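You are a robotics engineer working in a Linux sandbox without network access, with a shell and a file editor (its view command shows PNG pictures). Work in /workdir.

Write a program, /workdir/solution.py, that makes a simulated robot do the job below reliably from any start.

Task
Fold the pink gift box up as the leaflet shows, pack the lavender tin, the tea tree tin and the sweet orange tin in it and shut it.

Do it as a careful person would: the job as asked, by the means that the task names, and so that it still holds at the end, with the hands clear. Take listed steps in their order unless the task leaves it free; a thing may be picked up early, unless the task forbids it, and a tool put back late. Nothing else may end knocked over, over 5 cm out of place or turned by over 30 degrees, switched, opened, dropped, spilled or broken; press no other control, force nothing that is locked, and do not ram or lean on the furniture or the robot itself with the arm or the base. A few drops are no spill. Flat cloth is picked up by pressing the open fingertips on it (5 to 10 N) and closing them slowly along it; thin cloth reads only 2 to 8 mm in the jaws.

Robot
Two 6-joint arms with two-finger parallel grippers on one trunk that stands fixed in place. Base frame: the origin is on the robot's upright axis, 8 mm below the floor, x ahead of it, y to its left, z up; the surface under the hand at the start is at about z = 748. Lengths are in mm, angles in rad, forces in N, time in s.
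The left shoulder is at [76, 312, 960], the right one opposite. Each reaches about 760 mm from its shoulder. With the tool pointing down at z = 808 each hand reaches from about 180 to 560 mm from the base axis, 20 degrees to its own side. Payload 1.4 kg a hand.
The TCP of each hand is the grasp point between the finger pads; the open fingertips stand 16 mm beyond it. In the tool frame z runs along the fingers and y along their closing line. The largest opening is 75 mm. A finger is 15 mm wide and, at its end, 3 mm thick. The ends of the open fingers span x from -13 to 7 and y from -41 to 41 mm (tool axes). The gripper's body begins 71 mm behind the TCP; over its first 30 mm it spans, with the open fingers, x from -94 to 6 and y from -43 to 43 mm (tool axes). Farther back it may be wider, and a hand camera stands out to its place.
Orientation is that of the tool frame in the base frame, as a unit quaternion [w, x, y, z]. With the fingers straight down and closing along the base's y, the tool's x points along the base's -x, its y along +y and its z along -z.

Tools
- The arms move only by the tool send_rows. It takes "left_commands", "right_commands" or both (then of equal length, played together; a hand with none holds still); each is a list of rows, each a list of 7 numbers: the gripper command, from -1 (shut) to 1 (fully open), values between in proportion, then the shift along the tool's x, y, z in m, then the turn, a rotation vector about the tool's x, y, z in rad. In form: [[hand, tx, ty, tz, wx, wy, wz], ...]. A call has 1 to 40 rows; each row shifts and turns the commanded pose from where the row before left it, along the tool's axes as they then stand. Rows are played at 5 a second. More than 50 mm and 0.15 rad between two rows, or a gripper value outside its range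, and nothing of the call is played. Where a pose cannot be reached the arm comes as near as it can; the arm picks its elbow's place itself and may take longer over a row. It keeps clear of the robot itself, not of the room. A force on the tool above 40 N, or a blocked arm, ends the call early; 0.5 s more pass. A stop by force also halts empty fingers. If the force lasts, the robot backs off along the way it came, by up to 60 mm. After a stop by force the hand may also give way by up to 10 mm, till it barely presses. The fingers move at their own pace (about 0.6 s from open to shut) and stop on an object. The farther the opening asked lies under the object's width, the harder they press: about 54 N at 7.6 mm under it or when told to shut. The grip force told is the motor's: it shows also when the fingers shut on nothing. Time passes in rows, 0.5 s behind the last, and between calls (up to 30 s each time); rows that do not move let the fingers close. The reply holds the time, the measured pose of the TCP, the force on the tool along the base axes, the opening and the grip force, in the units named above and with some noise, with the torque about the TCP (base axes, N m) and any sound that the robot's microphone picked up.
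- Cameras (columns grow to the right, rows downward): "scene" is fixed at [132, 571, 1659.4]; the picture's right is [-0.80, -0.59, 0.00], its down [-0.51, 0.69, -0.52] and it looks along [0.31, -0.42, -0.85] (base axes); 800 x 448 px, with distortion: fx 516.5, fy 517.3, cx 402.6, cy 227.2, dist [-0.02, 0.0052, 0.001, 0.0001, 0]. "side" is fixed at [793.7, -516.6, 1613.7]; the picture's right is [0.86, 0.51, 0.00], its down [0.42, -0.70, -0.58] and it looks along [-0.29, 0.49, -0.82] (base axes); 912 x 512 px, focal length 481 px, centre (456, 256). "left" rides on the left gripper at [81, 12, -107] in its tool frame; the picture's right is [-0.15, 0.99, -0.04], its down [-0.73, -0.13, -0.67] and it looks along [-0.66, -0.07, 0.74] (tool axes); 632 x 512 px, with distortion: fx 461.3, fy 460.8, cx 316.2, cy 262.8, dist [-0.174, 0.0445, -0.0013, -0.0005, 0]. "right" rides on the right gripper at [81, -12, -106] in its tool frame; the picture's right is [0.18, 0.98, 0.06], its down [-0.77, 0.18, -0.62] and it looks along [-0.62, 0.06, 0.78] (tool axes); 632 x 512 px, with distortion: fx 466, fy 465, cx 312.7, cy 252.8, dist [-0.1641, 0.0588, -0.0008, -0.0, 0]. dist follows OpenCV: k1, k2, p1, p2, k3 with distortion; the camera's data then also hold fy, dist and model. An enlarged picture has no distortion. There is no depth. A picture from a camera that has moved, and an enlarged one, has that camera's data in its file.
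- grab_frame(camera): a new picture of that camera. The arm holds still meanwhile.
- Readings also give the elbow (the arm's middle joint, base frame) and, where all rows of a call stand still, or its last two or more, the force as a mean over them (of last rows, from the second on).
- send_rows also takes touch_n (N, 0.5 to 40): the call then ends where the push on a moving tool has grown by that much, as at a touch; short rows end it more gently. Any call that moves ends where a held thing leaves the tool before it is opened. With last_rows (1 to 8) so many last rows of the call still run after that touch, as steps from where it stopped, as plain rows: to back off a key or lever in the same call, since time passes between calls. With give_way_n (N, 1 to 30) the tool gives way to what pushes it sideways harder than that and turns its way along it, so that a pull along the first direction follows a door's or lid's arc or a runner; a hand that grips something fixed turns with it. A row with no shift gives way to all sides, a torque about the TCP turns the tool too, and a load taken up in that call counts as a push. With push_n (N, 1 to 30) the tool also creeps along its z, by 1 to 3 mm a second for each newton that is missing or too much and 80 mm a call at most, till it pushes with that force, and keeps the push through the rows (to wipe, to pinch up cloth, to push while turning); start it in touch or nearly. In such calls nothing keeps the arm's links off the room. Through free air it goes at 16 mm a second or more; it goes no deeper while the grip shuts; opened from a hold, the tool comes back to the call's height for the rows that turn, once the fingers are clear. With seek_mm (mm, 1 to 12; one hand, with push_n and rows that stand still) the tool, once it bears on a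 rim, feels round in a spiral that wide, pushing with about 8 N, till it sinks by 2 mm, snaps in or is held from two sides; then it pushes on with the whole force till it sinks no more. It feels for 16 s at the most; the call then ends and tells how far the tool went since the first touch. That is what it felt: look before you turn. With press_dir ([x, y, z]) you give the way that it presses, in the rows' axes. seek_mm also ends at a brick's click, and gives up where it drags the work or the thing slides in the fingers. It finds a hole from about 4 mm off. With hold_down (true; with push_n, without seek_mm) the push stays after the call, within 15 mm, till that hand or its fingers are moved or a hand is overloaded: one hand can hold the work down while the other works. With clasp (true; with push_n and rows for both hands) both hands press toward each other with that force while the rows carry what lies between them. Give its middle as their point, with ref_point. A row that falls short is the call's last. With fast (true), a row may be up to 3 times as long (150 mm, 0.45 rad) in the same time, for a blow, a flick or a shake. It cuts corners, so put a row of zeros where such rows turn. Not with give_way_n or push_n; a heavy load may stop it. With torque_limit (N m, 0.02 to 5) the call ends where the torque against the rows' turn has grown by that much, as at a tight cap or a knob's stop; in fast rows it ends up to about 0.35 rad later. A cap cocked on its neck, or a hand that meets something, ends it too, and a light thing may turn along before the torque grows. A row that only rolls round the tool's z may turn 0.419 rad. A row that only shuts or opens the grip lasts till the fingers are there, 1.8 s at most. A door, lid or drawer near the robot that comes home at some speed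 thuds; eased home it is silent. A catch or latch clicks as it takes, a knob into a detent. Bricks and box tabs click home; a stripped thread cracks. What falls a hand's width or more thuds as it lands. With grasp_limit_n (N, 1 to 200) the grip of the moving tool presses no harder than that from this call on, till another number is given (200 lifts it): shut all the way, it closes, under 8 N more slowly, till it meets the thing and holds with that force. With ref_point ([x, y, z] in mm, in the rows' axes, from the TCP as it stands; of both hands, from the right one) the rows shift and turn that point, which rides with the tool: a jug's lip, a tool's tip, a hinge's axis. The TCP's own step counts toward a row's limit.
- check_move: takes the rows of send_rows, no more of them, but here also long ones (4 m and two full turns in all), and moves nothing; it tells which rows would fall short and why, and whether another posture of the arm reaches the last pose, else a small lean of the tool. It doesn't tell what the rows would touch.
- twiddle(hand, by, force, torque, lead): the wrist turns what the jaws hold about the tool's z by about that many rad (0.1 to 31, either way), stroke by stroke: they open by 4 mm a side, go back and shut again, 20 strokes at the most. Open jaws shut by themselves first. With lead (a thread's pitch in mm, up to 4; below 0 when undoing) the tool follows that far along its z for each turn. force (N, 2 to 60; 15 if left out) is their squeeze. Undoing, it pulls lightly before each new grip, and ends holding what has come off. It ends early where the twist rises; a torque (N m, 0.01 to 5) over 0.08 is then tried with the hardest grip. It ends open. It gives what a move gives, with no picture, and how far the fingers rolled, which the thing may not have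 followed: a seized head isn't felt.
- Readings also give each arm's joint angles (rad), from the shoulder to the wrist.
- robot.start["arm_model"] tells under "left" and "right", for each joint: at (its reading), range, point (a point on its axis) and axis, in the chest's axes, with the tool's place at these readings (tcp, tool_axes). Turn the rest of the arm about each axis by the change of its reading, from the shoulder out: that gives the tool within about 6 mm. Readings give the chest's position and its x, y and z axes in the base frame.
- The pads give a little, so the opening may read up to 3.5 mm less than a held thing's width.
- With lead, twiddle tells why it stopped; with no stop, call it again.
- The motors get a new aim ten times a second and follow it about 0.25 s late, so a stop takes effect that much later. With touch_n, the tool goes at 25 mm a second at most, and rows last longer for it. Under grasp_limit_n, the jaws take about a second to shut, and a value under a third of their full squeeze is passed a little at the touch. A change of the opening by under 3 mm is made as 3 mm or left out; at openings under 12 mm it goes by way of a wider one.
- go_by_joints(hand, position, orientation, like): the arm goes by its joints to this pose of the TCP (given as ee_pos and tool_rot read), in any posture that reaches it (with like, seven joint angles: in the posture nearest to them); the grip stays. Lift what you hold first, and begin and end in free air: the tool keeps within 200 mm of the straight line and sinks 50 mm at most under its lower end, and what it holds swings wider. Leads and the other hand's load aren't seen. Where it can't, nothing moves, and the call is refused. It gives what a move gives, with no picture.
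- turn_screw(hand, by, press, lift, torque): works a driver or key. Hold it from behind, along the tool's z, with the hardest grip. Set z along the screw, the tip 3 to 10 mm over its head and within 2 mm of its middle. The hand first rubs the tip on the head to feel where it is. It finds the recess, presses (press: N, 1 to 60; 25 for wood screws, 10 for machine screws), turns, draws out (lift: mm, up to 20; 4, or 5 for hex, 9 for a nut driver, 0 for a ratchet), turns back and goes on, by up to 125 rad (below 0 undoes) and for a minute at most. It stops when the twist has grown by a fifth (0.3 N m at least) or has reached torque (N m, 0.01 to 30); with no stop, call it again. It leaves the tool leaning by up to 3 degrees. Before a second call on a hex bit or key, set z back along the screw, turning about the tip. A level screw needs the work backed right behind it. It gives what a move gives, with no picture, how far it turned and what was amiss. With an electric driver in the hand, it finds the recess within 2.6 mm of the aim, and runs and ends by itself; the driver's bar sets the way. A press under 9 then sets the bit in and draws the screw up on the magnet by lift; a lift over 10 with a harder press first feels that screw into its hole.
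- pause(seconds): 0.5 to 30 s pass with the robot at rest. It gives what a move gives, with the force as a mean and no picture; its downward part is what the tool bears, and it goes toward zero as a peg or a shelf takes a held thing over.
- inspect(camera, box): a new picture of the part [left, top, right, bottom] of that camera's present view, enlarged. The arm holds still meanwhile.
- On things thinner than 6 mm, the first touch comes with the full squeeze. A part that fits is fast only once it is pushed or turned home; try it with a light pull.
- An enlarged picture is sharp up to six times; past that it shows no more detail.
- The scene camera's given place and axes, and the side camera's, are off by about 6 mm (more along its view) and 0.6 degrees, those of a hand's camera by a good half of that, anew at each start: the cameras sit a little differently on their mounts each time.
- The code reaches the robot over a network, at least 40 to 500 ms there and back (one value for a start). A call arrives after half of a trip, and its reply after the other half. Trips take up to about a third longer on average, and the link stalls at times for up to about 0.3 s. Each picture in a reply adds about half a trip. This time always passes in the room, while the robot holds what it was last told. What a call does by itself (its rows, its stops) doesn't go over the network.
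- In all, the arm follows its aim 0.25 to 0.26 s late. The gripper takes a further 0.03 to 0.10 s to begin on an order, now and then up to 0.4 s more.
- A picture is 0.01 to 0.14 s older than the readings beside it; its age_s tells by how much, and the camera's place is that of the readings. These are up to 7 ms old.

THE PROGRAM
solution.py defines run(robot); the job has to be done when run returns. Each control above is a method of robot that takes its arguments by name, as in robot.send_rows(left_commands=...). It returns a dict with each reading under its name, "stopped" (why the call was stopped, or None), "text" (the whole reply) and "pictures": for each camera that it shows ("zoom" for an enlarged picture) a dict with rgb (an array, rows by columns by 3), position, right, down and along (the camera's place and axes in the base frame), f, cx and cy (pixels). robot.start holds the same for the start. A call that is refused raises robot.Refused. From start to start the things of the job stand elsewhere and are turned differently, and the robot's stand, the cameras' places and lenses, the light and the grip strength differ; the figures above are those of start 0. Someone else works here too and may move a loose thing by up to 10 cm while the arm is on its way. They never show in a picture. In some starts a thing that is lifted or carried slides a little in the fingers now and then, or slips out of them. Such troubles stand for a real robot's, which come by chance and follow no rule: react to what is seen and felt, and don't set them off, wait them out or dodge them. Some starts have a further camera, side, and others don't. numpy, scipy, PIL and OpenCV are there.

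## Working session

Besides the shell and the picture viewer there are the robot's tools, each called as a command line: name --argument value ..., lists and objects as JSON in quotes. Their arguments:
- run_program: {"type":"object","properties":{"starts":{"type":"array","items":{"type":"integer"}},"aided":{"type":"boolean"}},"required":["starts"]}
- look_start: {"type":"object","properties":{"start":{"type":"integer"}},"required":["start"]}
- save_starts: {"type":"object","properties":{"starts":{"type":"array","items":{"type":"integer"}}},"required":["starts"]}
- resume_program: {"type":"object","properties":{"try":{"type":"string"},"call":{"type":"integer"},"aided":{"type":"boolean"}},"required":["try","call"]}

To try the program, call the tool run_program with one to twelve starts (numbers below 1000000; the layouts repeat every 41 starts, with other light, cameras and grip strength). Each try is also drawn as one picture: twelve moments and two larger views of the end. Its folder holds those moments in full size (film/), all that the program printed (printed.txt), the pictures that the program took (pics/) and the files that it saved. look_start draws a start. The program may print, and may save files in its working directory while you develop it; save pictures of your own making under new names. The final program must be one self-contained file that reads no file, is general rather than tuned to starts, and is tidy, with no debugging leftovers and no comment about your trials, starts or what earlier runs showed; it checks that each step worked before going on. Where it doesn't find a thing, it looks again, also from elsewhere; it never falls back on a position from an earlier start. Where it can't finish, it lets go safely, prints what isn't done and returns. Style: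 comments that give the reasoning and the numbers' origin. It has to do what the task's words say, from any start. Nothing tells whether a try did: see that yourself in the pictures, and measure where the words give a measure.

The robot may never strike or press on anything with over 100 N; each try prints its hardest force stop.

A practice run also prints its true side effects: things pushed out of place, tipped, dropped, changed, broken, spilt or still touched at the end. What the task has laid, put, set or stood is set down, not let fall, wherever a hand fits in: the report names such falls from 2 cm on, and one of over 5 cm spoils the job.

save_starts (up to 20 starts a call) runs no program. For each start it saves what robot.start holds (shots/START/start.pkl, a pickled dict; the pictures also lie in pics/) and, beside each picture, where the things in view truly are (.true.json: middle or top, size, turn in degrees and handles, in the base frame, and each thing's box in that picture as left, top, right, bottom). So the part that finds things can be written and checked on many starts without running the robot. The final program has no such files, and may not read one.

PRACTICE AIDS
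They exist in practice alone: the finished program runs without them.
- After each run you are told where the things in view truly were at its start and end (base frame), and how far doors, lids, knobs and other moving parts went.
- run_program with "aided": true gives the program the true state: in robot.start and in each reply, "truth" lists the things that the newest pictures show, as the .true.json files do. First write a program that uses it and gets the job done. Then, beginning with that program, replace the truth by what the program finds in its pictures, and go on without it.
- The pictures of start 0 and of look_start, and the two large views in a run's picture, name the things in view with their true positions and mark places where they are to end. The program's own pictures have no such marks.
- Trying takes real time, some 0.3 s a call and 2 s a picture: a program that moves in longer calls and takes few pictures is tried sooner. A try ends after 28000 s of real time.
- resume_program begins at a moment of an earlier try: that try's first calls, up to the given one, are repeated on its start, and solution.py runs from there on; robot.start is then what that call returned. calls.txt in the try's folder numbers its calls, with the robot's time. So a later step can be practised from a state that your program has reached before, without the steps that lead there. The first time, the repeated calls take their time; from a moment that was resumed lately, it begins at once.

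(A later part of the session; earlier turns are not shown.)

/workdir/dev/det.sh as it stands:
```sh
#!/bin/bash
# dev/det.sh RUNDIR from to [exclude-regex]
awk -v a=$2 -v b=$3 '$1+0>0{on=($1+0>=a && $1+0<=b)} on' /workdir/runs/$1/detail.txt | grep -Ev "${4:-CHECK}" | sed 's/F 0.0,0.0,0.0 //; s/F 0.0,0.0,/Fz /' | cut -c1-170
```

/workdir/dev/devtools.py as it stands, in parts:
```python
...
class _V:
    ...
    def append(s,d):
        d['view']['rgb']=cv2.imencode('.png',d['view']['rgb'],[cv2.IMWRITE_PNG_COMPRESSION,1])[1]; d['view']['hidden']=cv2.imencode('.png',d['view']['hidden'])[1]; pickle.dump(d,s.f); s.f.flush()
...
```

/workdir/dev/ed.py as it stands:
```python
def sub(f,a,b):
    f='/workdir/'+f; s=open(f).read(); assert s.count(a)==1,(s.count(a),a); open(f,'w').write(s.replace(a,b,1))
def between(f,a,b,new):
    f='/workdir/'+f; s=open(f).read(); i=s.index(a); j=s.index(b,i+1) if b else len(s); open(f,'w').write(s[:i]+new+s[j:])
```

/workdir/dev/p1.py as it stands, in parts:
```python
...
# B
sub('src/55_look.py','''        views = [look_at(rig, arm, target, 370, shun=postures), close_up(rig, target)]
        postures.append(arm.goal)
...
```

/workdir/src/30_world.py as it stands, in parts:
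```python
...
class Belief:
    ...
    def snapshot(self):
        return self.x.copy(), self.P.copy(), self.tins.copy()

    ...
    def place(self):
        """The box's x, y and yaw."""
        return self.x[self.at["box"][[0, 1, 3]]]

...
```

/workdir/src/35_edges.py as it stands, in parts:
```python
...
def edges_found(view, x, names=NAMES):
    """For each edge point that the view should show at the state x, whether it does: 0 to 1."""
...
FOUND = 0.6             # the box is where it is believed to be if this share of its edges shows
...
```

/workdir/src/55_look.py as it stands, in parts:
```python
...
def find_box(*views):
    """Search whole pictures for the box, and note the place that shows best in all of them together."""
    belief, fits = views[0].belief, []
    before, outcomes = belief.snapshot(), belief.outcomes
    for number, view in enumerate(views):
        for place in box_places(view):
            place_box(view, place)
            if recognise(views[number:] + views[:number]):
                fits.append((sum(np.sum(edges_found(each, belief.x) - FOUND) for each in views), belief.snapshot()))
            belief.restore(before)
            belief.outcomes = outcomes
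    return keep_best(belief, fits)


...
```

```bash
cd /workdir/dev && python3 - <<'E'
from ed import sub
sub('src/55_look.py','''    before, outcomes = belief.snapshot(), belief.outcomes
    for number''','''    before, outcomes, yaw = belief.snapshot(), belief.outcomes, belief.place()[2]
    for number''')
sub('src/55_look.py','''                fits.append((sum(np.sum(edges_found(each, belief.x) - FOUND) for each in views), belief.snapshot()))
''','''                score = sum(np.sum(edges_found(each, belief.x) - FOUND) for each in views)
                # Shut, it looks alike from both sides; it has hardly been turned round.
                fits.append((score + 40 * np.cos(place[2] - yaw), belief.snapshot()))
''')
E
cd ..; awk '/RAISE_PANEL inner/{on=1} /fold_front done/{exit} on' runs/105_start852/log.txt | grep -v TROUBLE | sed -E 's/ at [^ ]* / /' | cut -c1-140 | head -24; awk '$4!="check_move"{print $1,$2,$4}' runs/104_start836/calls.txt | awk '$3=="inspect"{n++} {print n,$0}' > /tmp/c; N=$(ls runs/104_start836/pics | grep zoom.png | awk -F_ '$1<=1186' | wc -l); awk -v N=$N '$1==N{printf "%s:%s:%s ",$2,$3,substr($4,1,1)}' /tmp/c | cut -d' ' -f10-42
```

```text
573 RAISE_PANEL inner 50 0 score 16
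  604 937s obs[9] e(-4,3,-2,0) top=-1/7^22 inner=24/17^37 fe-=81
605 ROLL_FRONT score 17
   !! 665 stopped in row 3 (left hand): the held thing left the tool; the commanded pose is now the measured one
  720 1045s obs[9] e(-4,2,-3,0) front=51^91 top=50/54^98 inner=67/65^111 fe-=81/88
721 ROLL_FRONT score 20
  786 1121s obs[11] e(-3,2,-3,0)
787 ROLL_FRONT score 20
  857 1208s obs[18] e(-3,2,-3,0) fe+=94/88 fe-=78/87
858 CARRY 395,-120,178 () score 24
  875 1229s obs[4] e(-2,2,-3,0)
875 ROLL_FRONT score 14
  947 1309s obs[18] e(-3,2,-3,0) fe-=82/87
948 CARRY 395,-150,186 () score 24
  967 1332s obs[4] e(-3,3,-3,0) inner=70/64
967 ROLL_FRONT score 13
  1043 1430s obs[22] e(-3,2,-3,0) fe+=85/87
1044 CARRY 405,-120,174 () score 24
  1065 1456s obs[4] e(-2,2,-3,0)
1065 ROLL_FRONT score 13
  1136 1531s obs[9] e(-3,2,-3,0) front=89 top=77 inner=103^111 fe+=90 fe-=90
1137 PRESS_FRONT score 22
   !! 1146 heard: click, click
  1167 1581s obs[11] e(-3,3,-3,0) top=90 inner=90
1132:2120.5:g 1134:2126.2:s 1136:2131.4:s 1137:2131.8:g 1139:2135.3:s 1141:2137.6:s 1143:2139.2:s 1145:2141.1:s 1147:2144.7:s 1148:2145.1:g 1150:2148.6:s 1152:2155.4:s 1154:2157.3:s 1156:2159.5:s 1158:2161.8:s 1160:2164.2:s 1162:2166.1:s 1164:2168.1:s 1166:2170.0:s 1168:2172.0:s 1170:2173.9:s 1172:2175.8:s 1174:2178.0:s 1176:2181.3:s 1178:2186.5:s 1180:2189.4:s 1181:2195.4:p 1183:2197.4:s 1185:2200.8:s 1187:2206.4:s 1188:2206.8:g 1190:2212.3:s 1192:2220.3:s
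```

```bash
cd /workdir; dev/det.sh 105_start852 655 705 | cut -c1-135; echo ...; dev/det.sh 105_start852 1085 1115 | cut -c1-135; cat > solution.py <<'E'
from PIL import Image
def run(robot):
    for cam in ('side','scene'):
        r=robot.grab_frame(camera=cam)
        b=[t for t in r['truth'] if t['name']=='pink gift box'][0]; open('t.txt','a').write(str(b)+'\n')
        k=[v for v in b.values() if isinstance(v,list) and len(v)==4]
        if k:
            l,t,rr,bb=k[0]; u,v=(l+rr)/2,(t+bb)/2
            robot.inspect(camera=cam,box=[int(u-110),int(v-75),int(u+110),int(v+49)])
E
```

```text
655 follow l -21,-52,38 err -1.2,11,-17 F 0.0,7.2,-14 |7| open 26.2 1.8 inner=30
657 follow l -20,-53,48 err 0.2,13,-10 F -0.0,5.7,-9.0 |4| open 26.0 0.1 front=88 top=68 inner=24 fe-=90
659 follow l -20,-51,48 err -0.5,0.9,-1.7 F -0.0,2.6,-3.0 |6| open 26.0 1.1 front=90 top=61 inner=22
661 follow l -20,-54,33 err -0.6,-2.6,-9.8 F 0.0,0.5,-11 |8| open 26.4 2.4 front=88 top=97 inner=35 s-=90
663 follow l -20,-52,27 err -0.5,-0.2,-8.2 F -0.0,0.2,-13 |9| open 21.8 3.3 top=98 inner=50
   !! 665 stopped in row 3 (left hand): the held thing left the tool; the commanded pose is now the measured one
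667 follow l -20,-52,21 err -0.6,0.8,-6.8 F 0.0,0.7,-10 |7| open 20.4 3.1 box=[374, -97, 735],185,t0 front=89 inner=60
669 follow l -20,-52,18 err 0.1,1.1,-3.6 F 0.0,2.1,-5.0 |8| open 21.0 6.3 top=97 inner=61
671 follow l -21,-48,14 err -1.0,0.7,5.3 F -0.0,2.0,-2.0 |5| open 27.8 2.7 front=90 inner=54
673 follow l -21,-48,14 err -1.0,0.7,5.3 F -0.0,2.0,-2.0 |5| open 27.8 2.9 
675 roll l -21,-48,13 err -0.8,0.6,4.4 F -0.0,2.0,-2.8 |6| open 27.6 2.0 
677 roll l -21,-48,13 err -0.9,0.9,3.6 F -0.0,2.0,-3.5 |5| open 27.6 1.9 inner=55
679 follow l -20,-56,13 err 0.2,3.1,4.2 F -0.0,2.0,0.0 |4| open 8.6 36.7 box=[374, -98, 735],185,t0 top=69 inner=111
681 follow l -20,-55,13 err 0.2,3.2,4.4 F -0.0,2.0,0.0 |1| open 8.6 36.8 
683 roll_front l -20,-55,13 err 0.2,3.2,4.4 F -0.0,2.0,0.0 |2| open 8.6 36.9 
685 roll_front l -20,-55,13 err 0.2,3.2,4.4 F -0.0,2.0,0.0 |0| open 8.6 36.8 
687 roll_front l -23,-56,15 err -3.2,-0.4,1.1 F -0.0,-2.4,-12 |14| open 8.6 36.6 
689 roll_front l -22,-56,15 err -2.6,-0.2,1.4 F -0.0,-3.6,-18 |19| open 8.6 36.5 
691 roll_front l -21,-57,14 err -1.1,-1.5,1.3 F 0.0,-4.4,-22 |20| open 8.6 35.9 
693 roll_front l -21,-56,13 err -1.1,-0.6,2.0 F 0.0,-5.0,-25 |26| open 8.6 36.4 
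695 roll_front l -20,-57,11 err -0.1,-1.3,0.1 F 0.0,-5.4,-27 |28| open 8.6 36.2 top=70 inner=110
697 roll_front l -19,-57,8.9 err 0.5,-1.8,-0.6 F -0.0,-5.8,-29 |31| open 8.6 36.4 
699 roll_front l -21,-56,12 err -1.5,1.3,3.3 |6| open 8.6 36.9 top=71 inner=109
701 roll_front l -16,-74,2.5 err 3.3,-1.9,-6.4 |4| top=70
705 swing_to l 22,-490,251 err 0.5,-0.2,4.4 |2| inner=108
...
1085 follow l 60,-49,50 err -1.4,4.6,3.4 F 0.0,4.0,0.0 |6| open 40.4 0.9 front=86
1087 follow l 64,-53,35 err 2.4,-2.0,-7.3 F -0.0,2.2,-4.2 |3| open 25.6 0.2 box=[407, -122, 735],174,t0 front=84 top=64 inner=71
1089 follow l 63,-53,29 err 0.8,-1.9,-4.5 F -0.0,2.1,-4.9 |5| open 23.0 0.8 front=86 top=68 inner=80
1091 follow l 63,-52,25 err 1.3,0.0,-2.1 F -0.0,2.2,-4.2 |6| open 21.4 2.2 front=88 top=72 inner=84 fe+=90 fe-=90
1093 follow l 63,-52,23 err 1.3,0.6,1.9 F 0.0,2.8,-2.2 |7| open 21.6 2.4 front=90 top=73
1095 follow l 62,-49,8.8 err 0.1,-0.2,1.6 F 0.0,2.0,-2.0 |6| open 28.0 2.1 front=89 top=74 inner=83
1097 follow l 62,-49,8.8 err 0.0,-0.4,1.6 F 0.0,2.0,-2.0 |4| open 27.6 2.8 inner=84
1099 follow l 63,-56,8.8 err 1.1,2.2,1.6 F 0.0,2.0,0.0 |4| open 8.4 40.0 front=90 top=69 inner=111
1101 follow l 63,-57,8.6 err 1.3,2.0,1.4 F 0.0,2.0,0.0 |4| open 8.4 40.9 
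1103 roll_front l 63,-56,8.6 err 1.2,2.1,1.4 F 0.0,2.0,0.0 |2| open 8.6 26.6 
1105 roll_front l 62,-56,9.8 err -1.7,0.5,1.2 F -0.0,-2.4,-12 |12| open 8.8 27.4 
1107 roll_front l 61,-56,9.7 err -2.0,0.6,1.1 F 0.0,-3.6,-18 |16| open 8.8 27.2 
1109 roll_front l 63,-57,8.5 err -0.6,-0.2,0.9 F 0.0,-4.4,-22 |22| open 8.8 26.5 top=70 inner=110
1111 roll_front l 63,-57,6.2 err -0.1,-0.4,-0.4 F 0.0,-5.0,-25 |26| open 8.8 27.3 top=71 inner=109
1113 roll_front l 64,-58,3.3 err 1.1,-1.1,-2.3 F -0.0,-5.4,-27 |28| open 8.8 27.0 top=73 inner=107
1115 roll_front l 65,-57,3.0 err 1.5,-0.7,-1.6 F -0.0,-5.8,-29 |29| open 8.8 26.9 top=76 inner=104
```

resume_program --try "104_start836" --call 1152 --aided true

```text
start 836: the program ran to its end; ended at 2157 s after 2 calls; force stops 0; side effects: gift box roll is still touched; gift box lid is still touched; picture: runs/107_start836/film.png
truly, at the start (base frame, mm): pink gift box middle [432.0, -145.0, 746.0], turned -171.0 degrees; lavender tin middle [400.0, 144.0, 758.0], turned -79.0 degrees; pink gift box inside top [433.0, -147.0, 748.0], turned -171.0 degrees; tea tree tin middle [545.0, 233.0, 758.0], turned -89.0 degrees; sweet orange tin middle [457.0, 197.0, 758.0], turned -135.0 degrees; pink gift box right front ear middle [300.0, -77.0, 746.0], turned to -0.0 degrees (shut 90.0, open 0.0); pink gift box right side middle [313.0, -164.0, 746.0], turned to 0.0 degrees (shut 90.0, open 0.0); pink gift box front wall middle [419.0, -60.0, 746.0], turned to -0.0 degrees (shut 90.0, open 0.0); pink gift box wall top middle [415.0, -33.0, 746.0], turned to -0.0 degrees (shut 90.0, open 0.0); pink gift box inner wall middle [411.0, -6.0, 746.0], turned to -0.0 degrees (shut 90.0, open 0.0); pink gift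 box right back ear middle [327.0, -248.0, 746.0], turned to 0.0 degrees (shut 90.0, open 0.0); pink gift box back wall middle [446.0, -230.0, 746.0], turned to -0.0 degrees (shut 90.0, open 0.0); pink gift box left front ear middle [538.0, -40.0, 746.0], turned to -0.0 degrees (shut 90.0, open 0.0); pink gift box right lid wing middle [350.0, -329.0, 746.0], turned to 0.0 degrees (shut 90.0, open 0.0); pink gift box left side middle [552.0, -126.0, 746.0], turned to 0.0 degrees (shut 90.0, open 0.0); pink gift box lid middle [458.0, -309.0, 746.0], turned to -0.0 degrees (shut 90.0, open 0.0)
truly, at the end (base frame, mm): pink gift box middle [378.0, -86.0, 746.0], turned 177.0 degrees; lavender tin middle [435.0, -95.0, 756.0], turned -163.0 degrees; tea tree tin middle [322.0, -89.0, 756.0], turned 162.0 degrees; sweet orange tin middle [380.0, -88.0, 756.0], turned -170.0 degrees; pink gift box wall top middle [381.0, -28.0, 794.0], turned to 90.2 degrees (shut 90.0, open 0.0); pink gift box lid middle [377.0, -109.0, 837.0], turned to 41.1 degrees (shut 90.0, open 0.0); pink gift box front wall middle [381.0, -25.0, 771.0], turned to 90.5 degrees (shut 90.0, open 0.0); pink gift box back wall middle [376.0, -147.0, 771.0], turned to 90.6 degrees (shut 90.0, open 0.0); pink gift box lid flap middle [380.0, -54.0, 871.0], turned to 72.5 degrees (shut 90.0, open 0.0); pink gift box left back ear middle [445.0, -147.0, 770.0], turned to 90.4 degrees (shut 90.0, open 0.0); pink gift box left lid wing middle [469.0, -99.0, 827.0], turned to 91.4 degrees (shut 90.0, open 0.0); pink gift box right lid wing middle [284.0, -90.0, 827.0], turned to 84.7 degrees (shut 90.0, open 0.0); pink gift box right side middle [282.0, -81.0, 771.0], turned to 90.5 degrees (shut 90.0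, open 0.0); pink gift box left side middle [475.0, -90.0, 771.0], turned to 90.2 degrees (shut 90.0, open 0.0); tin tray middle [485.0, 201.0, 750.0], turned -50.0 degrees; teal baby t-shirt middle [773.0, -77.0, 777.0], its own corners (two of the hem, then the upper outer ends) [[821.0, -44.0, 747.0], [787.0, -55.0, 746.0], [692.0, -23.0, 750.0], [806.0, -154.0, 749.0]], the middle of its top edge [686.0, -118.0, 753.0], 23% lying open
truly, parts that move: pink gift box right front ear turns from 90 (shut) to 0 (open) degrees: -0 at the start, -67.1 to 136.6 on the way, 90 at the end; pink gift box right side turns from 90 (shut) to 0 (open) degrees: 0 at the start, 0 to 159.8 on the way, 90.5 at the end; pink gift box front wall turns from 90 (shut) to 0 (open) degrees: -0 at the start, -3.9 to 91 on the way, 90.5 at the end; pink gift box wall top turns from 90 (shut) to 0 (open) degrees: -0 at the start, -0.1 to 98.2 on the way, 90.2 at the end; pink gift box inner wall turns from 90 (shut) to 0 (open) degrees: -0 at the start, -0 to 111 on the way, 88.9 at the end; pink gift box right back ear turns from 90 (shut) to 0 (open) degrees: 0 at the start, -67.4 to 147.4 on the way, 88.7 at the end; pink gift box back wall turns from 90 (shut) to 0 (open) degrees: -0 at the start, -0.4 to 90.6 on the way, 90.6 at the end; pink gift box left front ear turns from 90 (shut) to 0 (open) degrees: -0 at the start, -37.1 to 155.7 on the way, 90 at the end
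```

```bash
cd /workdir && ls && ls dev && wc -l src/*.py && cat dev/final.sh dev/mk.sh && cat src/80_lid.py
```

```text
__pycache__
dev
pics
runs
shots
solution.py
src
start0
cal0.py
cal1.py
cal2.py
coll.py
coll2.py
det.sh
devtools.py
devtools_old.py
e1.py
e10.py
e11.py
e12.py
e13.py
e14.py
e15.py
e16.py
e17.py
e18.py
e19.py
e2.py
e20.py
e21.py
e22.py
e23.py
e24.py
e25.py
e26.py
e27.py
e3.py
e30.py
e31.py
e32.py
e33.py
e34.py
e35.py
e36.py
e4.py
e40.py
e41.py
e5.py
e6.py
e7.py
e8.py
e9.py
ears.py
ed.py
ed1.py
ends.py
final.sh
final_101.py
final_104.py
fing0.py
fing1.py
fing2.py
fit0.py
fr.sh
full.py
lib0.py
log.sh
mk.sh
mosaic.py
off.py
old_edges.txt
old_fold.py
old_fold2.py
old_front57.py
p1.py
p2.py
p3.py
p4.py
p99.py
pinches.py
pp.py
q1.py
q2.py
q3.py
rep442.py
rep836.py
rep836b.py
rolls.py
show.py
shutev.py
shutev2.py
shutev3.py
shutev4.py
shutset.py
shutset2.py
src_072
src_075
sum.sh
t1.py
t50.py
t51.py
t52.py
t53.py
t54.py
t_a.py
t_b.py
t_c.py
t_e.py
t_f.py
t_m.py
t_rec.py
t_rec2.py
tips.py
tops.py
tucks.py
util.py
v1.py
v2.py
v3.py
v4.py
   138 src/10_kin.py
   119 src/20_box.py
   274 src/30_world.py
   247 src/35_edges.py
   100 src/37_table.py
   221 src/40_arm.py
   240 src/50_plan.py
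   189 src/55_look.py
   136 src/60_fold.py
   126 src/65_push.py
   180 src/70_front.py
   168 src/75_carry.py
   147 src/78_tins.py
   223 src/80_lid.py
   192 src/90_main.py
  2700 total
#!/bin/bash
# builds the final solution.py
cd /workdir; cat src/*.py | grep -v "# DEV$" > solution.py; python3 -m py_compile solution.py && wc -l solution.py && awk 'length>120' solution.py
#!/bin/bash
# dev/mk.sh EXPERIMENT [RUN CALL]: builds solution.py = src + devtools + experiment
cd /workdir; (cat src/*.py dev/devtools.py; sed "s/RUN/$2/; s/CALL/$3/" dev/$1.py) > solution.py; python3 -m py_compile solution.py


# ---------------------------------------------------------------------------
# The back wall and the lid
# ---------------------------------------------------------------------------

LID_MOMENT = 190.0      # N mm, from pushing the lid over
LID_SPAN = 50.0         # mm between the fingers that stand on the lid
PIN = 13.0              # N with which the rear one of them pins the box to the table
PIN_LEVER = 10.5        # mm from the crease; any farther out, and that force alone would drive the lid down
TUCK = 4.8              # N bend the flap far enough in to pass the front wall
# A shut lid is fitted from close by; a wide search favours a raised one, which has more edges to show.
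SHUT = {"back": (87, 1.5), "lid": (91, 4), "flap": (88, 0), "wing+": (90, 0), "wing-": (90, 0),
        "back ear+": (90, 0), "back ear-": (90, 0)}
AJAR = {"back": (50, 8), "lid": (35, 20), "flap": (60, 20)}


def lift_way(arm, along, roll, pitch, backs):
    """The way of a hand that pinches the flap and so raises the lid and the back wall."""
    panel = PANELS["flap"]
    spot = panel.pivot + 24 * panel.outward + along * X
    axes = about(2, pitch) @ frame(-panel.outward, roll * X)
    poses = [arm.belief.panel_pose("flap", dict(back=back, lid=min(0.6 * back, rad(10)))) for back in backs]
    return Way(arm, [(R @ spot + t, R @ axes) for R, t in poses], np.outer(np.minimum(6 * backs, 1.5), Z),
               10 * abs(pitch), 30.0)


def lift_back(rig):
    belief = rig.belief
    backs = np.linspace(belief.angles()["back"], rad(40), 16)
    choices = list(itertools.product(rig.arms.values(), (-30, 0, 30), (1, -1), rad([-30, -15, 0, 15, 30])))
    ways = [lift_way(*choice, backs[::3]) for choice in choices]
    spots = grid((-55, -28, 0, 28, 55), (-15, 0, 15))
    score, number, spot, axes = plan_pair(rig, ways, spots, 0.02 * np.abs(spots[:, 0]) - 0.1 * spots[:, 1],
                                          belief.card())
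    yield score
    arm = ways[number].arm
    park(rig, arm)
    hold(rig, rig.other(arm), spot, axes, 16)
    come_over(rig, arm, ways[number].tips[0], ways[number].axes[0], 30.0)
    glance(rig, arm)
    way = lift_way(*choices[number], np.r_[backs, [backs[-1]] * 12, np.linspace(backs[-1], sprung(backs[-1]), 8)])
    sink(rig, arm, way.tips[0], way.axes[0])
    belief.doubt(["back", "lid", "flap"], [8, 3, 6])
    shut(rig, arm, 20)
    follow(rig, way)
    rig.move(arm, [arm.goal], np.zeros(3), 30.0)
    belief.expect("back", sprung(backs[-1]), 8)
    park(rig, arm)
    let_go(rig, rig.other(arm))


def lid_way(arm, along, roll, pitch, lean, stages, opening=0.0):
    """The way of a hand that pushes the back wall upright and the lid over and down.

    Each stage gives the back wall's angle, the lid's, and the share of the push that is due;
    below zero, the hand stands off by 12 mm a unit.
    """
    hand, wall, lid, steps = Straddle(arm, "back", along, roll, pitch), LID_Y - WALL_Y, FLAP_Y - LID_Y, []
    for back, bend, share in stages:
        # The lid's front edge lies on the finger's back at first, later its face on the fingertip.
        out = np.exp(1j * (back + bend))
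        lever = np.interp(back + bend, [1.3, 1.9], [lid - 18, PIN_LEVER + LID_SPAN + 3])
        edge = wall * np.exp(1j * back) + (lid - 1j * SKIN) * out
        slope = max(back + bend, np.pi / 2 + lean + 0.17)
        tip = edge - (lid - lever) * np.exp(1j * slope) + 3.1 * np.exp(1j * lean) - 12 * min(share, 0)
        force = np.interp(bend, [0.2, 0.4], [PANELS["back"].moment / (lever + wall), LID_MOMENT / lever])
        push = max(share, 0) * force * (1j - np.interp(back + bend, [0.3, 1.2], [1.0, 0.2])) * out
        steps.append((hand.pose(tip, lean, opening / 2), hand.force(-push.real, -push.imag)))
    return Way(arm, *zip(*steps), 15 * abs(pitch) + 0.03 * abs(along), opening)


def tuck_way(arm, along, axes, stages):
    """The way of a fingertip that pushes the flap in; stages give the lid's angle, the flap's and the push."""
    belief, steps = arm.belief, []
    for lid, flap, force in stages:
        R, t = belief.panel_pose("flap", dict(back=rad(89), lid=lid, flap=flap))
        corner = axes @ (np.clip(3 * R[:, 2] @ axes, -1, 1) * [7, 3.1, 0])
        tip = R @ [along, FLAP_Y + 29, -SKIN] + t - corner
        tip[2] = max(tip[2], belief.table() + TOP_Y - WALL_Y + 6 + standing(axes)[2])
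        # Square to the flap, the push would drive the lid down; friction lets it point higher.
        steps.append(((tip, axes), force * (R[:, 2] - np.interp(flap, rad([85, 106]), [0.45, 0.15]) * R[:, 1])))
    return Way(arm, *zip(*steps))


def press_way(arm, along, roll, pitch, stages):
    """The way of a hand that stands square on the lid; stages give its angle and the push ahead and down.

    The finger by the crease pins the box to the table, and the other one gives the lid the hand's angle.
    """
    hand, middle = Straddle(arm, "back", along, roll, pitch), PIN_LEVER + LID_SPAN / 2 - 1j * SKIN
    poses = [hand.pose(1j * (LID_Y - WALL_Y + middle * np.exp(1j * lid)), lid - np.pi / 2) for lid, _, _ in stages]
    return Way(arm, poses, [hand.force(*push) for _, *push in stages], 15 * abs(pitch) + 0.03 * abs(along), LID_SPAN)


def follow_both(rig, *ways):
    rig.play({way.arm: way.arm.steps(way.arm.joints(way.tips, way.axes)[0], way.forces) for way in ways})


def up_and_over(belief, last):
    """Stages that take the lid from where it rests to this angle on the upright back wall."""
    back, lid = belief.angles()["back"], belief.angles()["lid"]
    bent = max(lid, rad(10))
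    return ([(back, lid, share) for share in (-2.3, -1.2, -0.4, 0)]
            + [(angle, bent, min(0.5 + angle - back, 1)) for angle in np.arange(back, np.pi / 2, 0.07)]
            + [(np.pi / 2, angle, 1) for angle in np.r_[bent:last:0.07, max(bent, last)]])


def raise_back(rig):
    belief = rig.belief
    stages = up_and_over(belief, 0)
    stages += stages[-1:] * 12 + [(rad(a), rad(6), (a - 46) / 80) for a in range(88, 30, -4)]
    choices = list(itertools.product(rig.arms.values(), (-30, 0, 30), (1, -1), rad([-30, -15, 0, 15, 30]),
                                     rad([-35, -20])))
    ways = [lid_way(*choice, stages[::4]) for choice in choices]
    card = np.r_[belief.card(), belief.card(carried("lid"), dict(back=np.pi / 2, lid=rad(15)))]
    spots = grid((-55, -28, 0, 28, 55), (-20, -5))
    score, number, spot, axes = plan_pair(rig, ways, spots, 0.05 * np.abs(spots[:, 0]), card)
    yield score
    arm = ways[number].arm
    park(rig, arm)
    hold(rig, rig.other(arm), spot, axes, 16)
    come_over(rig, arm, ways[number].tips[0], ways[number].axes[0])
    glance(rig, arm)
    way = lid_way(*choices[number], stages)
    sink(rig, arm, way.tips[0], way.axes[0])
    belief.doubt(["back", "lid"], [15, 6])
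    follow(rig, way)
    belief.expect("back", rad(45), 15)
    park(rig, arm)
    let_go(rig, rig.other(arm))


def lead(arm):
    """How far a fingertip is beyond its goal, towards the back of the box."""
    return (arm.pose()[0] - arm.pose(arm.goal)[0]) @ arm.belief.box_pose()[1][:, 1]


def tuck_flap(rig, choice, along, axes):
    """Bend the flap in with one fingertip while the other hand lowers the lid, until it is behind the wall."""
    arm, finger, flap, lid = choice[0], rig.other(choice[0]), rig.belief.angles()["flap"], rad(58)

    def both(stages):
        """The hand on the lid takes up the tuck, and 3 N more keep the back wall upright."""
        presses = [(lid, push + 1.5 + 2 * share, 6 + (PIN - 6) * share) for lid, _, push in stages
                   for share in [1 if lid > rad(60) else min(push / TUCK, 1)]]
        follow_both(rig, tuck_way(finger, along, axes, stages), press_way(*choice, presses))

    before, more = lead(arm), 0.0
    follow_both(rig, press_way(*choice, np.linspace((rad(50), 1.5, 3), (lid, 1.5, 6), 5)))
    start = tuck_way(finger, along, axes, [(lid, flap - 0.25, 0)]).tips[0]
    rig.travel(finger, finger.line([(start - 25 * rig.belief.box_pose()[1] @ Y, axes), (start, axes)]))
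    path = np.r_[np.linspace((lid, flap - 0.1), (lid, rad(108)), 12), np.linspace((lid, rad(108)), rad([72, 106]), 6)]
    for part in path.reshape(-1, 3, 2):
        both(np.c_[part, np.interp(part[:, 1], [flap - 0.05, flap + 0.05, rad(106)], [0, 2.5 + more, TUCK + more])])
        if finger.pose()[0][2] > finger.pose(finger.goal)[0][2] + 10:
            both(np.linspace((*part[-1], TUCK), (rad(50), flap - 0.3, 0), 6))
            raise Failed("the flap stands on the front wall")       # pressing on would unfold it
        # The arm gives 5 mm a newton, and a flap that is bent too far no longer holds the lid.
        more = np.clip(more - 0.15 * (lead(finger) - lead(arm) + before), -2.5, 3)
    both([(rad(75), rad(105), TUCK + more), (rad(77), rad(95), 3), (rad(79), rad(85), 0), (rad(80), rad(55), 0)])


def level_lid(rig, choice, first):
    """Turn the lid down till it lies level: nothing stops it there, and only the flap's friction holds it."""
    follow_both(rig, press_way(*choice, np.linspace((first, 3.5, PIN), (rad(91), 3.5, PIN), 8)))
    rig.wait(5)
    let_go(rig, choice[0])


def lid_choices(rig):
    return list(itertools.product(rig.arms.values(), (-30, 0, 30), (1, -1), rad([-30, -15, 0, 15, 30])))


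def close_lid(rig):
    belief, choices, lean = rig.belief, lid_choices(rig), rad(-40)
    over, back = up_and_over(belief, np.pi / 2 + lean), belief.box_pose()[1] @ Y
    ways = [lid_way(*choice, lean, over[::4], LID_SPAN) + press_way(*choice, [(rad(60), 9, PIN), (rad(80), 9, PIN)])
            for choice in choices]
    card = np.concatenate([belief.card(carried("lid"), dict(back=np.pi / 2, lid=rad(a))) for a in (0, 20, 35, 50)])
    spots = grid((-50, -25, 0, 25, 50), [3.6 - WALL_Y]) + (TOP_Y - WALL_Y + 1) * Z
    score, number, spot, axes = plan_pair(rig, ways, spots, 0.1 * np.abs(spots[:, 0]), card,
                                          [(0 * Z, -11 * Z), (12 * back + 30 * Z, TUCK * back)])
    yield score
    choice, arm = choices[number], ways[number].arm
    holder = rig.other(arm)
    park(rig, arm)
    hold(rig, holder, spot, axes, 11)       # pressed harder, it slips off the narrow top of the wall
    come_over(rig, arm, ways[number].tips[0], ways[number].axes[0], LID_SPAN)
    glance(rig, arm)
    way = lid_way(*choice, lean, over, LID_SPAN)
    sink(rig, arm, way.tips[0], way.axes[0])
    belief.outcomes = [SHUT, AJAR]
    follow(rig, way, counter=1.0)
    rig.move(holder, [holder.goal] * 3, np.outer([0.6, 0.25, 0], holder.force))
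    tip = holder.pose(holder.goal)[0]
    rig.travel(holder, holder.line([(tip + 6 * Z - 5 * back, axes), (tip + 12 * Z - 35 * back, axes)]))
    tuck_flap(rig, choice, spot[0], axes)
    park(rig, holder)
    level_lid(rig, choice, rad(80))


def lid_slope(belief):
    """How far the lid has come over from standing upright."""
    return belief.angles()["back"] + belief.angles()["lid"] - np.pi / 2


def press_lid(rig):
    """Take a lid whose flap is in the rest of the way down."""
    choices, first = lid_choices(rig), lid_slope(rig.belief)
    stages = [(first, 0, 0), (first, 1, 5), (first, 2, 10), (first, 3.5, PIN)]
    ways = [press_way(*choice, stages) for choice in choices]
    scores = [worth(way.room()[0].min()) - way.price for way in ways]
    yield max(scores)
    choice, way = choices[np.argmax(scores)], ways[np.argmax(scores)]
    park(rig, rig.other(way.arm))
    come_over(rig, way.arm, way.tips[0], way.axes[0], LID_SPAN)
    glance(rig, way.arm)
    way = press_way(*choice, stages)
    sink(rig, way.arm, way.tips[0] + 5 * Z, way.axes[0])
    rig.belief.outcomes = [SHUT, AJAR]
    follow_both(rig, way)
    level_lid(rig, choice, first)
```

```bash
cd /workdir && cat src/90_main.py src/70_front.py
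```

```text
# ---------------------------------------------------------------------------
# The job
# ---------------------------------------------------------------------------

def lift_off(rig, arm):
    """Take the push off a hand, set down any tin that it holds, open it and lift it."""
    tip, axes = arm.pose()
    arm.goal, arm.bearing = arm.q + arm.slack(), 0.0
    rig.move(arm, [arm.goal] * 3, np.outer([0.6, 0.25, 0], arm.force))
    if arm.squeeze > 20 and abs(arm.opening - 2 * TIN_RADIUS) < 5:
        rig.move(arm, arm.line([(np.r_[tip[:2], rig.belief.table() + 5], axes)], 6))
        arm.goal = arm.q + arm.slack()
    if arm.opening > EMPTY:
        rig.move(arm, [arm.goal] * 2, None, [arm.grip, min(arm.opening + 45, FULL_OPENING)])
    try:
        rise(rig, arm)
    except Failed:          # the shoulder and the elbow can always lift the hand
        rig.move(arm, arm.swing(arm.goal - [0, 0.3, 0.15, 0, 0, 0]), np.zeros(3))


def withdraw(rig, trouble):
    """Take both hands up, the one that holds the box down last; one that is hemmed in waits its turn."""
    print("Backing off:", trouble)
    P("TROUBLE", trouble, [f.name for f in traceback.extract_tb(trouble.__traceback__)])  # DEV
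    for arm in rig.arms.values():           # so that the next try goes about it differently
        arm.shunned.append(arm.aim)
    down = sorted(rig.arms.values(), key=lambda arm: arm.opening < EMPTY)
    for arm in 3 * down:
        if arm in down:
            try:
                lift_off(rig, arm)
                down.remove(arm)
            except Failed:
                rig.anchor(arm)
    rig.belief.nudged(15.0)


def attempt(rig, step, *details, elsewhere=False):
    """Try a step once, and see what has come of it."""
    try:
        make_room(rig, lambda: step(rig, *details), elsewhere)
        perform(step(rig, *details))
        for arm in rig.arms.values():
            arm.shunned = []
    except (Failed, rig.robot.Refused) as trouble:
        withdraw(rig, trouble)
    for arm in rig.arms.values():
        if arm.adrift:
            rig.anchor(arm)
    rig.belief.nudged(3.0)
    rig.belief.doubt([name for name, spread in rig.belief.spreads().items() if 0 < spread < rad(3)], 1.5)
    observe(rig)


def achieve(rig, done, step, *details, tries=4):
    for tried in range(tries):
        if done():
            return
        attempt(rig, step, *details, elsewhere=tried > 1)
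    if not done():
        raise Failed(f"{tries} tries did not do it")


def stands(rig, name, degrees):
    return lambda: rig.belief.angles()[name] > rad(degrees)


def fold_up(rig, name, fold, least):
    """Fold a panel over to `fold` degrees, or farther if it then springs back to under `least`."""
    short, misses = 0.0, 0      # what is let pass once further strokes gain little; strokes that slipped
    for stroke in itertools.count():
        before = np.degrees(rig.belief.angles()[name])
        if before > least - short:
            return
        if stroke == 10:
            raise Failed(f"the {name} does not stay up")
        attempt(rig, raise_panel, name, rad(min(fold, 175)), misses)
        after = np.degrees(rig.belief.angles()[name])
        short += 2.5 * (before > least - 10)
        misses += after < min(before + 8, least - 10)
        if before > 20:
            fold += np.clip((least + 4 - after) / 0.64, 0, 10)


def fold_sides(rig):
    for name in sorted(("side+", "side-"), key=lambda name: -next(raise_panel(rig, name, 0))):
        fold_up(rig, name, 163, 86)


def fold_ears(rig, names=EARS):
    for name in names:
        if not stands(rig, name, 80)():
            attempt(rig, fold_ear, name)
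        achieve(rig, stands(rig, name, 76), fold_ear, name)


def check_ears(rig, names):
    """Handling the blank shifts the ears, and one that juts out by 20 degrees jams the wall beneath it."""
    rig.belief.doubt(names, 8)
    observe(rig)
    fold_ears(rig, names)


def fold_front(rig):
    belief = rig.belief
    for _ in range(7):
        if not front_stands(belief):
            achieve(rig, lambda: inner_height(belief) > 11, raise_panel, "inner", rad(50))
            if not stands(rig, "front", 15)():
                check_ears(rig, EARS)
            for name in ("side+", "side-"):
                if not stands(rig, name, 87)():
                    attempt(rig, right_wall, name)
            attempt(rig, roll_front)
        if front_stands(belief):
            attempt(rig, press_front)
        for _ in range(2):      # tabs that only stand on the floor let go when the wall is handled
            if front_stands(belief) and not rig.clicked:
                attempt(rig, right_wall, "front")
        if front_stands(belief):
            return
    raise Failed("the front's tabs do not click home")


def mend_front(rig):
    if not front_stands(rig.belief):
        fold_front(rig)


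def fold_lid(rig):
    for name, fold, least in (("wing+", 156, 84), ("wing-", 156, 84), ("flap", 121, 58)):
        fold_up(rig, name, fold, least)
        mend_front(rig)


def fold_back(rig):
    if not stands(rig, "back", 20)():
        check_ears(rig, EARS[2:])
    achieve(rig, stands(rig, "back", 9), lift_back)
    achieve(rig, stands(rig, "back", 33), raise_back)
    mend_front(rig)


def pack_tins(rig):
    for name in 2 * list(TIN_RINGS):        # the second round makes sure that all are still there
        for tried in range(9):
            locate_tin(rig, name)
            # A tin that has only fallen into the box is taken up and set down, if that can be done.
            if packed(rig.belief, name) and (name in rig.set_down or tried > 4):
                rig.set_down.add(name)
                break
            attempt(rig, pack_tin, name, tried < 3)
        else:
            raise Failed(f"the {name} does not get into the box")


def shut_box(rig):
    for _ in range(6):
        attempt(rig, press_lid if lid_slope(rig.belief) > rad(70) else close_lid)
        if lid_slope(rig.belief) > rad(85):     # the pictures give the slope to within about 4 degrees
            return
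    raise Failed("the lid does not stay shut")


STAGES = [("finding the things", survey), ("folding the sides up", fold_sides), ("folding the ears in", fold_ears),
          ("rolling the front wall in", fold_front), ("folding the lid's wings and flap", fold_lid),
          ("raising the back wall", fold_back), ("packing the tins", pack_tins), ("shutting the lid", shut_box)]


def work(rig, stages):
    """Go through the stages, taking one up again after a setback; returns those that are not done."""
    setbacks = 0
    while stages and setbacks < 3:
        try:
            if setbacks and rig.belief.clutter:
                observe(rig)
            stages[0][1](rig)
            stages = stages[1:]
        except (Failed, rig.robot.Refused) as trouble:
            setbacks += 1
            withdraw(rig, trouble)
    for arm in rig.arms.values():
        with contextlib.suppress(Failed, rig.robot.Refused):
            park(rig, arm)
    return [name for name, _ in stages]


def run(robot):
    undone = work(Rig(robot), STAGES)
    print("Not done: " + ", ".join(undone) if undone else "The box is folded, packed and shut.")


# ---------------------------------------------------------------------------
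# The front: a double wall that is rolled over the ears and held by two tabs in the floor
# ---------------------------------------------------------------------------

def roll_ways(arm, along, roll, pitch):
    """The ways, by phase, of a hand that pushes the front up, over the ears and down inside."""
    hand, angles = Straddle(arm, "front", along, roll, pitch), arm.belief.angles()
    wall, top, inner = TOP_Y - WALL_Y, INNER_Y - TOP_Y, Straddle(arm, "inner", along, roll).depth
    front, strip, bend = (angles[name] for name in carried("front"))
    lean, upright, jaws, phases = rad(-27), rad(89), 26.0, {}

    def add(place, lean, opening, push):
        """The inner finger's tip is at the place."""
        phases.setdefault(phase, []).append(
            (hand.pose(place, lean, opening / 2), hand.force(-push.real, -push.imag), opening))

    def under(edge):
        """Where the fingertip is when the edge lies on the finger's back."""
        reach = min(15, edge.imag - 4)
        return edge + (3.1 + 0.175 * reach - 1j * reach) * np.exp(1j * lean)

    def on_inner(lever, *folds):
        """A place on the inner wall's outer face, that far from its crease."""
        return np.exp(1j * np.cumsum(folds)) @ [wall, top, lever - 1j * SKIN]

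    def comb(heights, force):
        """The jaws go down over the wall; they narrow once the outer finger is safely past its top."""
        for height in heights:
            back, opening = lean * np.interp(height, [24, 44], [0, 1]), np.interp(height, [36, 42], [21, jaws])
            down = force * np.interp(height, [20, 30, 42, 50, 56], [0.3, 0.85, 1, 0.85, 0.23])
            add(SKIN - opening * np.cos(back) + 1j * height, back, opening, 0.25 * down - 3.3 - 1j * down)

    if front < rad(35):
        # The lowest crease has the longest lever, so the whole front rises until it meets the sides.
        phase, edge = "raise", on_inner(inner + 1j * SKIN, front, strip, bend)
        for aside, force in ((10, 0), (3, 0), (0, -3), (0, -6)):
            add(under(edge) + aside, lean, 0, force + 0j)
        for angle in np.r_[np.linspace(np.angle(edge), rad(100), 17)[1:], [rad(100)] * 5]:
            out = np.exp(1j * angle)
            add(under(np.interp(angle, [min(np.angle(edge), 0.9), 1], [abs(edge), min(abs(edge), inner + 49)]) * out),
                lean, 0, (2.5j - np.clip(3 / np.tan(angle + 0.2), 1, 6)) * out)
        front = sprung(upright)
        for angle in np.linspace(upright - 0.2, front - 0.25, 6):
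            add(on_inner(32, angle, strip, bend) + 3, lean, 0, 0j)
    if strip + bend < rad(90):
        # A fresh crease is stiffer than a folded one, so the top strip's gives only to a hard push close by.
        # Friction would keep the fingertip from sliding there: it is set on anew.
        phase = "set on"
        for angle in np.r_[[front - 0.25] * 3, np.linspace(front - 0.15, upright, 11)]:
            load = np.interp(angle, [front, upright], [0, 1])
            folds = angle, strip + rad(3) * load, bend + rad(5) * load
            add(on_inner(14, *folds) + 3 * np.exp(1j * lean), lean, jaws, 4j * load * np.exp(1j * (sum(folds) - 0.1)))
        phase = "break"
        for down in np.r_[3.5:18:1.5, [18] * 5, 14, 9]:
            load = min(down / 14, 1)
            add(on_inner(14, upright, strip + rad(15) * load, bend + rad(23) * load) + 3 * np.exp(1j * lean),
                lean, jaws, -3 - 0.3 * down - 1j * down)
        phase = "comb"
        comb(np.r_[[56] * 5, 54:20:-2.5], 13)       # eased at first, the wall lets the ears swing back
    elif not front_stands(arm.belief):
        # It has been rolled over before and sprung back: the outer finger brings the wall upright.
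        phase = "comb"
        for aside, angle in [(10 + 6j, front)] + [(0, a) for a in np.linspace(front, upright, 10)]:
            add((wall - 7 - 1j * SKIN) * np.exp(1j * angle) - 40 * np.exp(1j * lean) + aside, lean, 40,
                0j if aside else -4 + 0j)
        comb(np.r_[50:20:-2.5], np.interp(strip + bend, rad([60, 110]), [13, 5]))
    # The tabs now stand on the floor, and only a pinch close to them can slide them over it.
    for height, opening in zip([20, 16, 12] + [9] * 10, [26] + [29] * 5 + [24, 19, 14] + [0] * 4):
        phase = "straddle" if opening > 24 else "pinch"
        add(SKIN - (opening + max(opening, 9)) / 2 + 1j * height + 8 * (not phases), 0, opening,
            -2 - 2j * (opening > 24))
    return {phase: Way(arm, poses, forces, 15 * abs(pitch) + 0.03 * abs(along), np.array(openings))
            for phase, steps in phases.items() for poses, forces, openings in [zip(*steps)]}


def roll(rig, ways):
    """Go through the phases, with a check on the fingertip after each one that matters."""
    higher = 0.0
    for phase, way in ways.items():
        arm = way.arm

        def go(way):
            """Short calls give the ears time to slide aside. Returns by how much the hand ends too high."""
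            for first in range(0, len(way.tips), 4):
                follow(rig, way[first:first + 4].shifted(higher * Z), grasp_limit_n=200)
            return arm.pose()[0][2] - way.tips[-1, 2]

        high = go(way)
        for _ in range(2):
            if phase == "set on" and abs(high - 1) > 3.5:       # the lever has to be right to a quarter
                go(way[::-2])
                higher += 1 - high
                high = go(way)
        if phase == "break" and rig.belief.in_box(arm.pose()[0])[1] < -WALL_Y - 1:
            raise Failed("the top of the front wall does not give")     # to go on would fold the wrong crease
        for _ in range(5):
            if phase == "straddle" and high > 4:                # friction on the wall holds the soft arm up
                shove(rig, arm, [arm.goal] * 2, arm.force - min(0.15 * high, 2.5) * Z)
                high = arm.pose()[0][2] - way.tips[-1, 2]
        if phase == "straddle" and high > 15:
            raise Failed("the fingers do not get down over the front wall")


def caught(top):
    """With the tabs in their slots, the front and all that it holds can stand in one way only."""
    return {name: ({"top": top, "inner": 180 - top}.get(name, 90), int(name == "front"))
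            for name in carried("front") + ["front ear+", "front ear-", "side+", "side-"]}


SPRUNG = {"front": (52, 6), "top": (50, 0), "inner": (52, 18)}
RAISED = {"front": (40, 15), "inner": (28, 10)}


def roll_front(rig):
    belief = rig.belief
    choices = list(itertools.product(rig.arms.values(), (-55, -20, 20, 55), (1, -1), rad([-30, -15, 0, 15, 30])))
    ways = [functools.reduce(Way.__add__, roll_ways(*choice).values()) for choice in choices]
    card = np.r_[belief.card(), belief.card(["inner"], dict(front=np.pi / 2, top=np.pi / 2, inner=0))]
    spots = grid((-55, -28, 0, 28, 55), (8, 22))
    score, number, spot, axes = plan_pair(rig, ways, spots, 0.02 * np.abs(spots[:, 0]), card)
    yield score
    arm = ways[number].arm
    park(rig, arm)
    hold(rig, rig.other(arm), spot, axes, HOLD)
    come_over(rig, arm, ways[number].tips[0], ways[number].axes[0], ways[number].opening[0])
    glance(rig, arm)
    ways = roll_ways(*choices[number])
    first = next(iter(ways.values()))
    sink(rig, arm, first.tips[0], first.axes[0])
    belief.doubt(["front ear+", "front ear-", "side+", "side-"], 3)
    belief.outcomes = [caught(77), SPRUNG, RAISED, {"inner": (30, 15)}]
    rig.clicked &= front_stands(belief)
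    roll(rig, ways)
    # Pinched flat, the wall has its tabs over their slots, and the inner pad's friction drags them in.
    # A pull outward gives that pad the greater share.
    if arm.opening < 7:
        raise Failed("the fingers have not got both layers of the front wall")
    for _ in range(2):
        if arm.squeeze > 28:                        # eased to about 19 N, the pads can slide
            rig.move(arm, [arm.goal] * 2, None, arm.opening - 2.3)
    (tip, axes), outward = arm.pose(), -belief.box_pose()[1] @ Y
    for force, depth in ((12, 0), (18, 0), (22, 1), (25, 2), (27, 3), (29, 4)):
        if not rig.clicked:
            shove(rig, arm, arm.line([(tip - depth * Z, axes)] * 2), force * (0.2 * outward - Z))
    arm.goal = arm.q + arm.slack()
    shove(rig, arm, [arm.goal] * 3, np.outer([0.6, 0.25, 0], arm.force))
    # Should the tabs not have caught, the front needs the whole opening to spring out in.
    (tip, axes), openings = arm.pose(arm.goal), np.linspace(15, FULL_OPENING, 6)
    rig.move(arm, arm.joints(tip + np.outer(openings / 5, outward), axes)[0], None, openings)
    park(rig, arm)
    let_go(rig, rig.other(arm))


def press_front(rig):
    """Push the tabs deeper with the shut fingers, set across the wall's top so that they cannot slip off."""
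    belief = rig.belief
    spots = grid((-50, -25, 0, 25, 50), [5.5 - WALL_Y]) + (TOP_Y - WALL_Y + 1.5) * Z
    turns = [belief.box_pose()[1] @ about(1, lean) @ frame(-Z, about(2, twist) @ Y)
             for lean in rad([-15, 0, 15]) for twist in rad([-25, 0, 25, 155, 180, 205])]
    choices = list(itertools.product(rig.arms.values(), spots, turns))
    scores = [worth(leeway(arm, belief.on_panel("floor", spot), axes, -PRESS * Z)[0]) - 60 * (1 + axes[2, 2])
              for arm, spot, axes in choices]
    yield max(scores)
    arm, spot, axes = choices[np.argmax(scores)]
    park(rig, rig.other(arm))
    hold(rig, arm, spot, axes, 14)
    rig.move(arm, [arm.goal] * 12, np.outer(np.r_[17:PRESS:3, [PRESS] * 9], -Z))
    belief.outcomes = [caught(90), SPRUNG]
    let_go(rig, arm)


def front_stands(belief):
    """Unless the tabs hold it, the front wall springs back to about 50 degrees."""
    return belief.angles()["front"] > rad(80)


def inner_height(belief):
    return belief.on_panel("inner", -163 * Y)[2] - belief.table()
```

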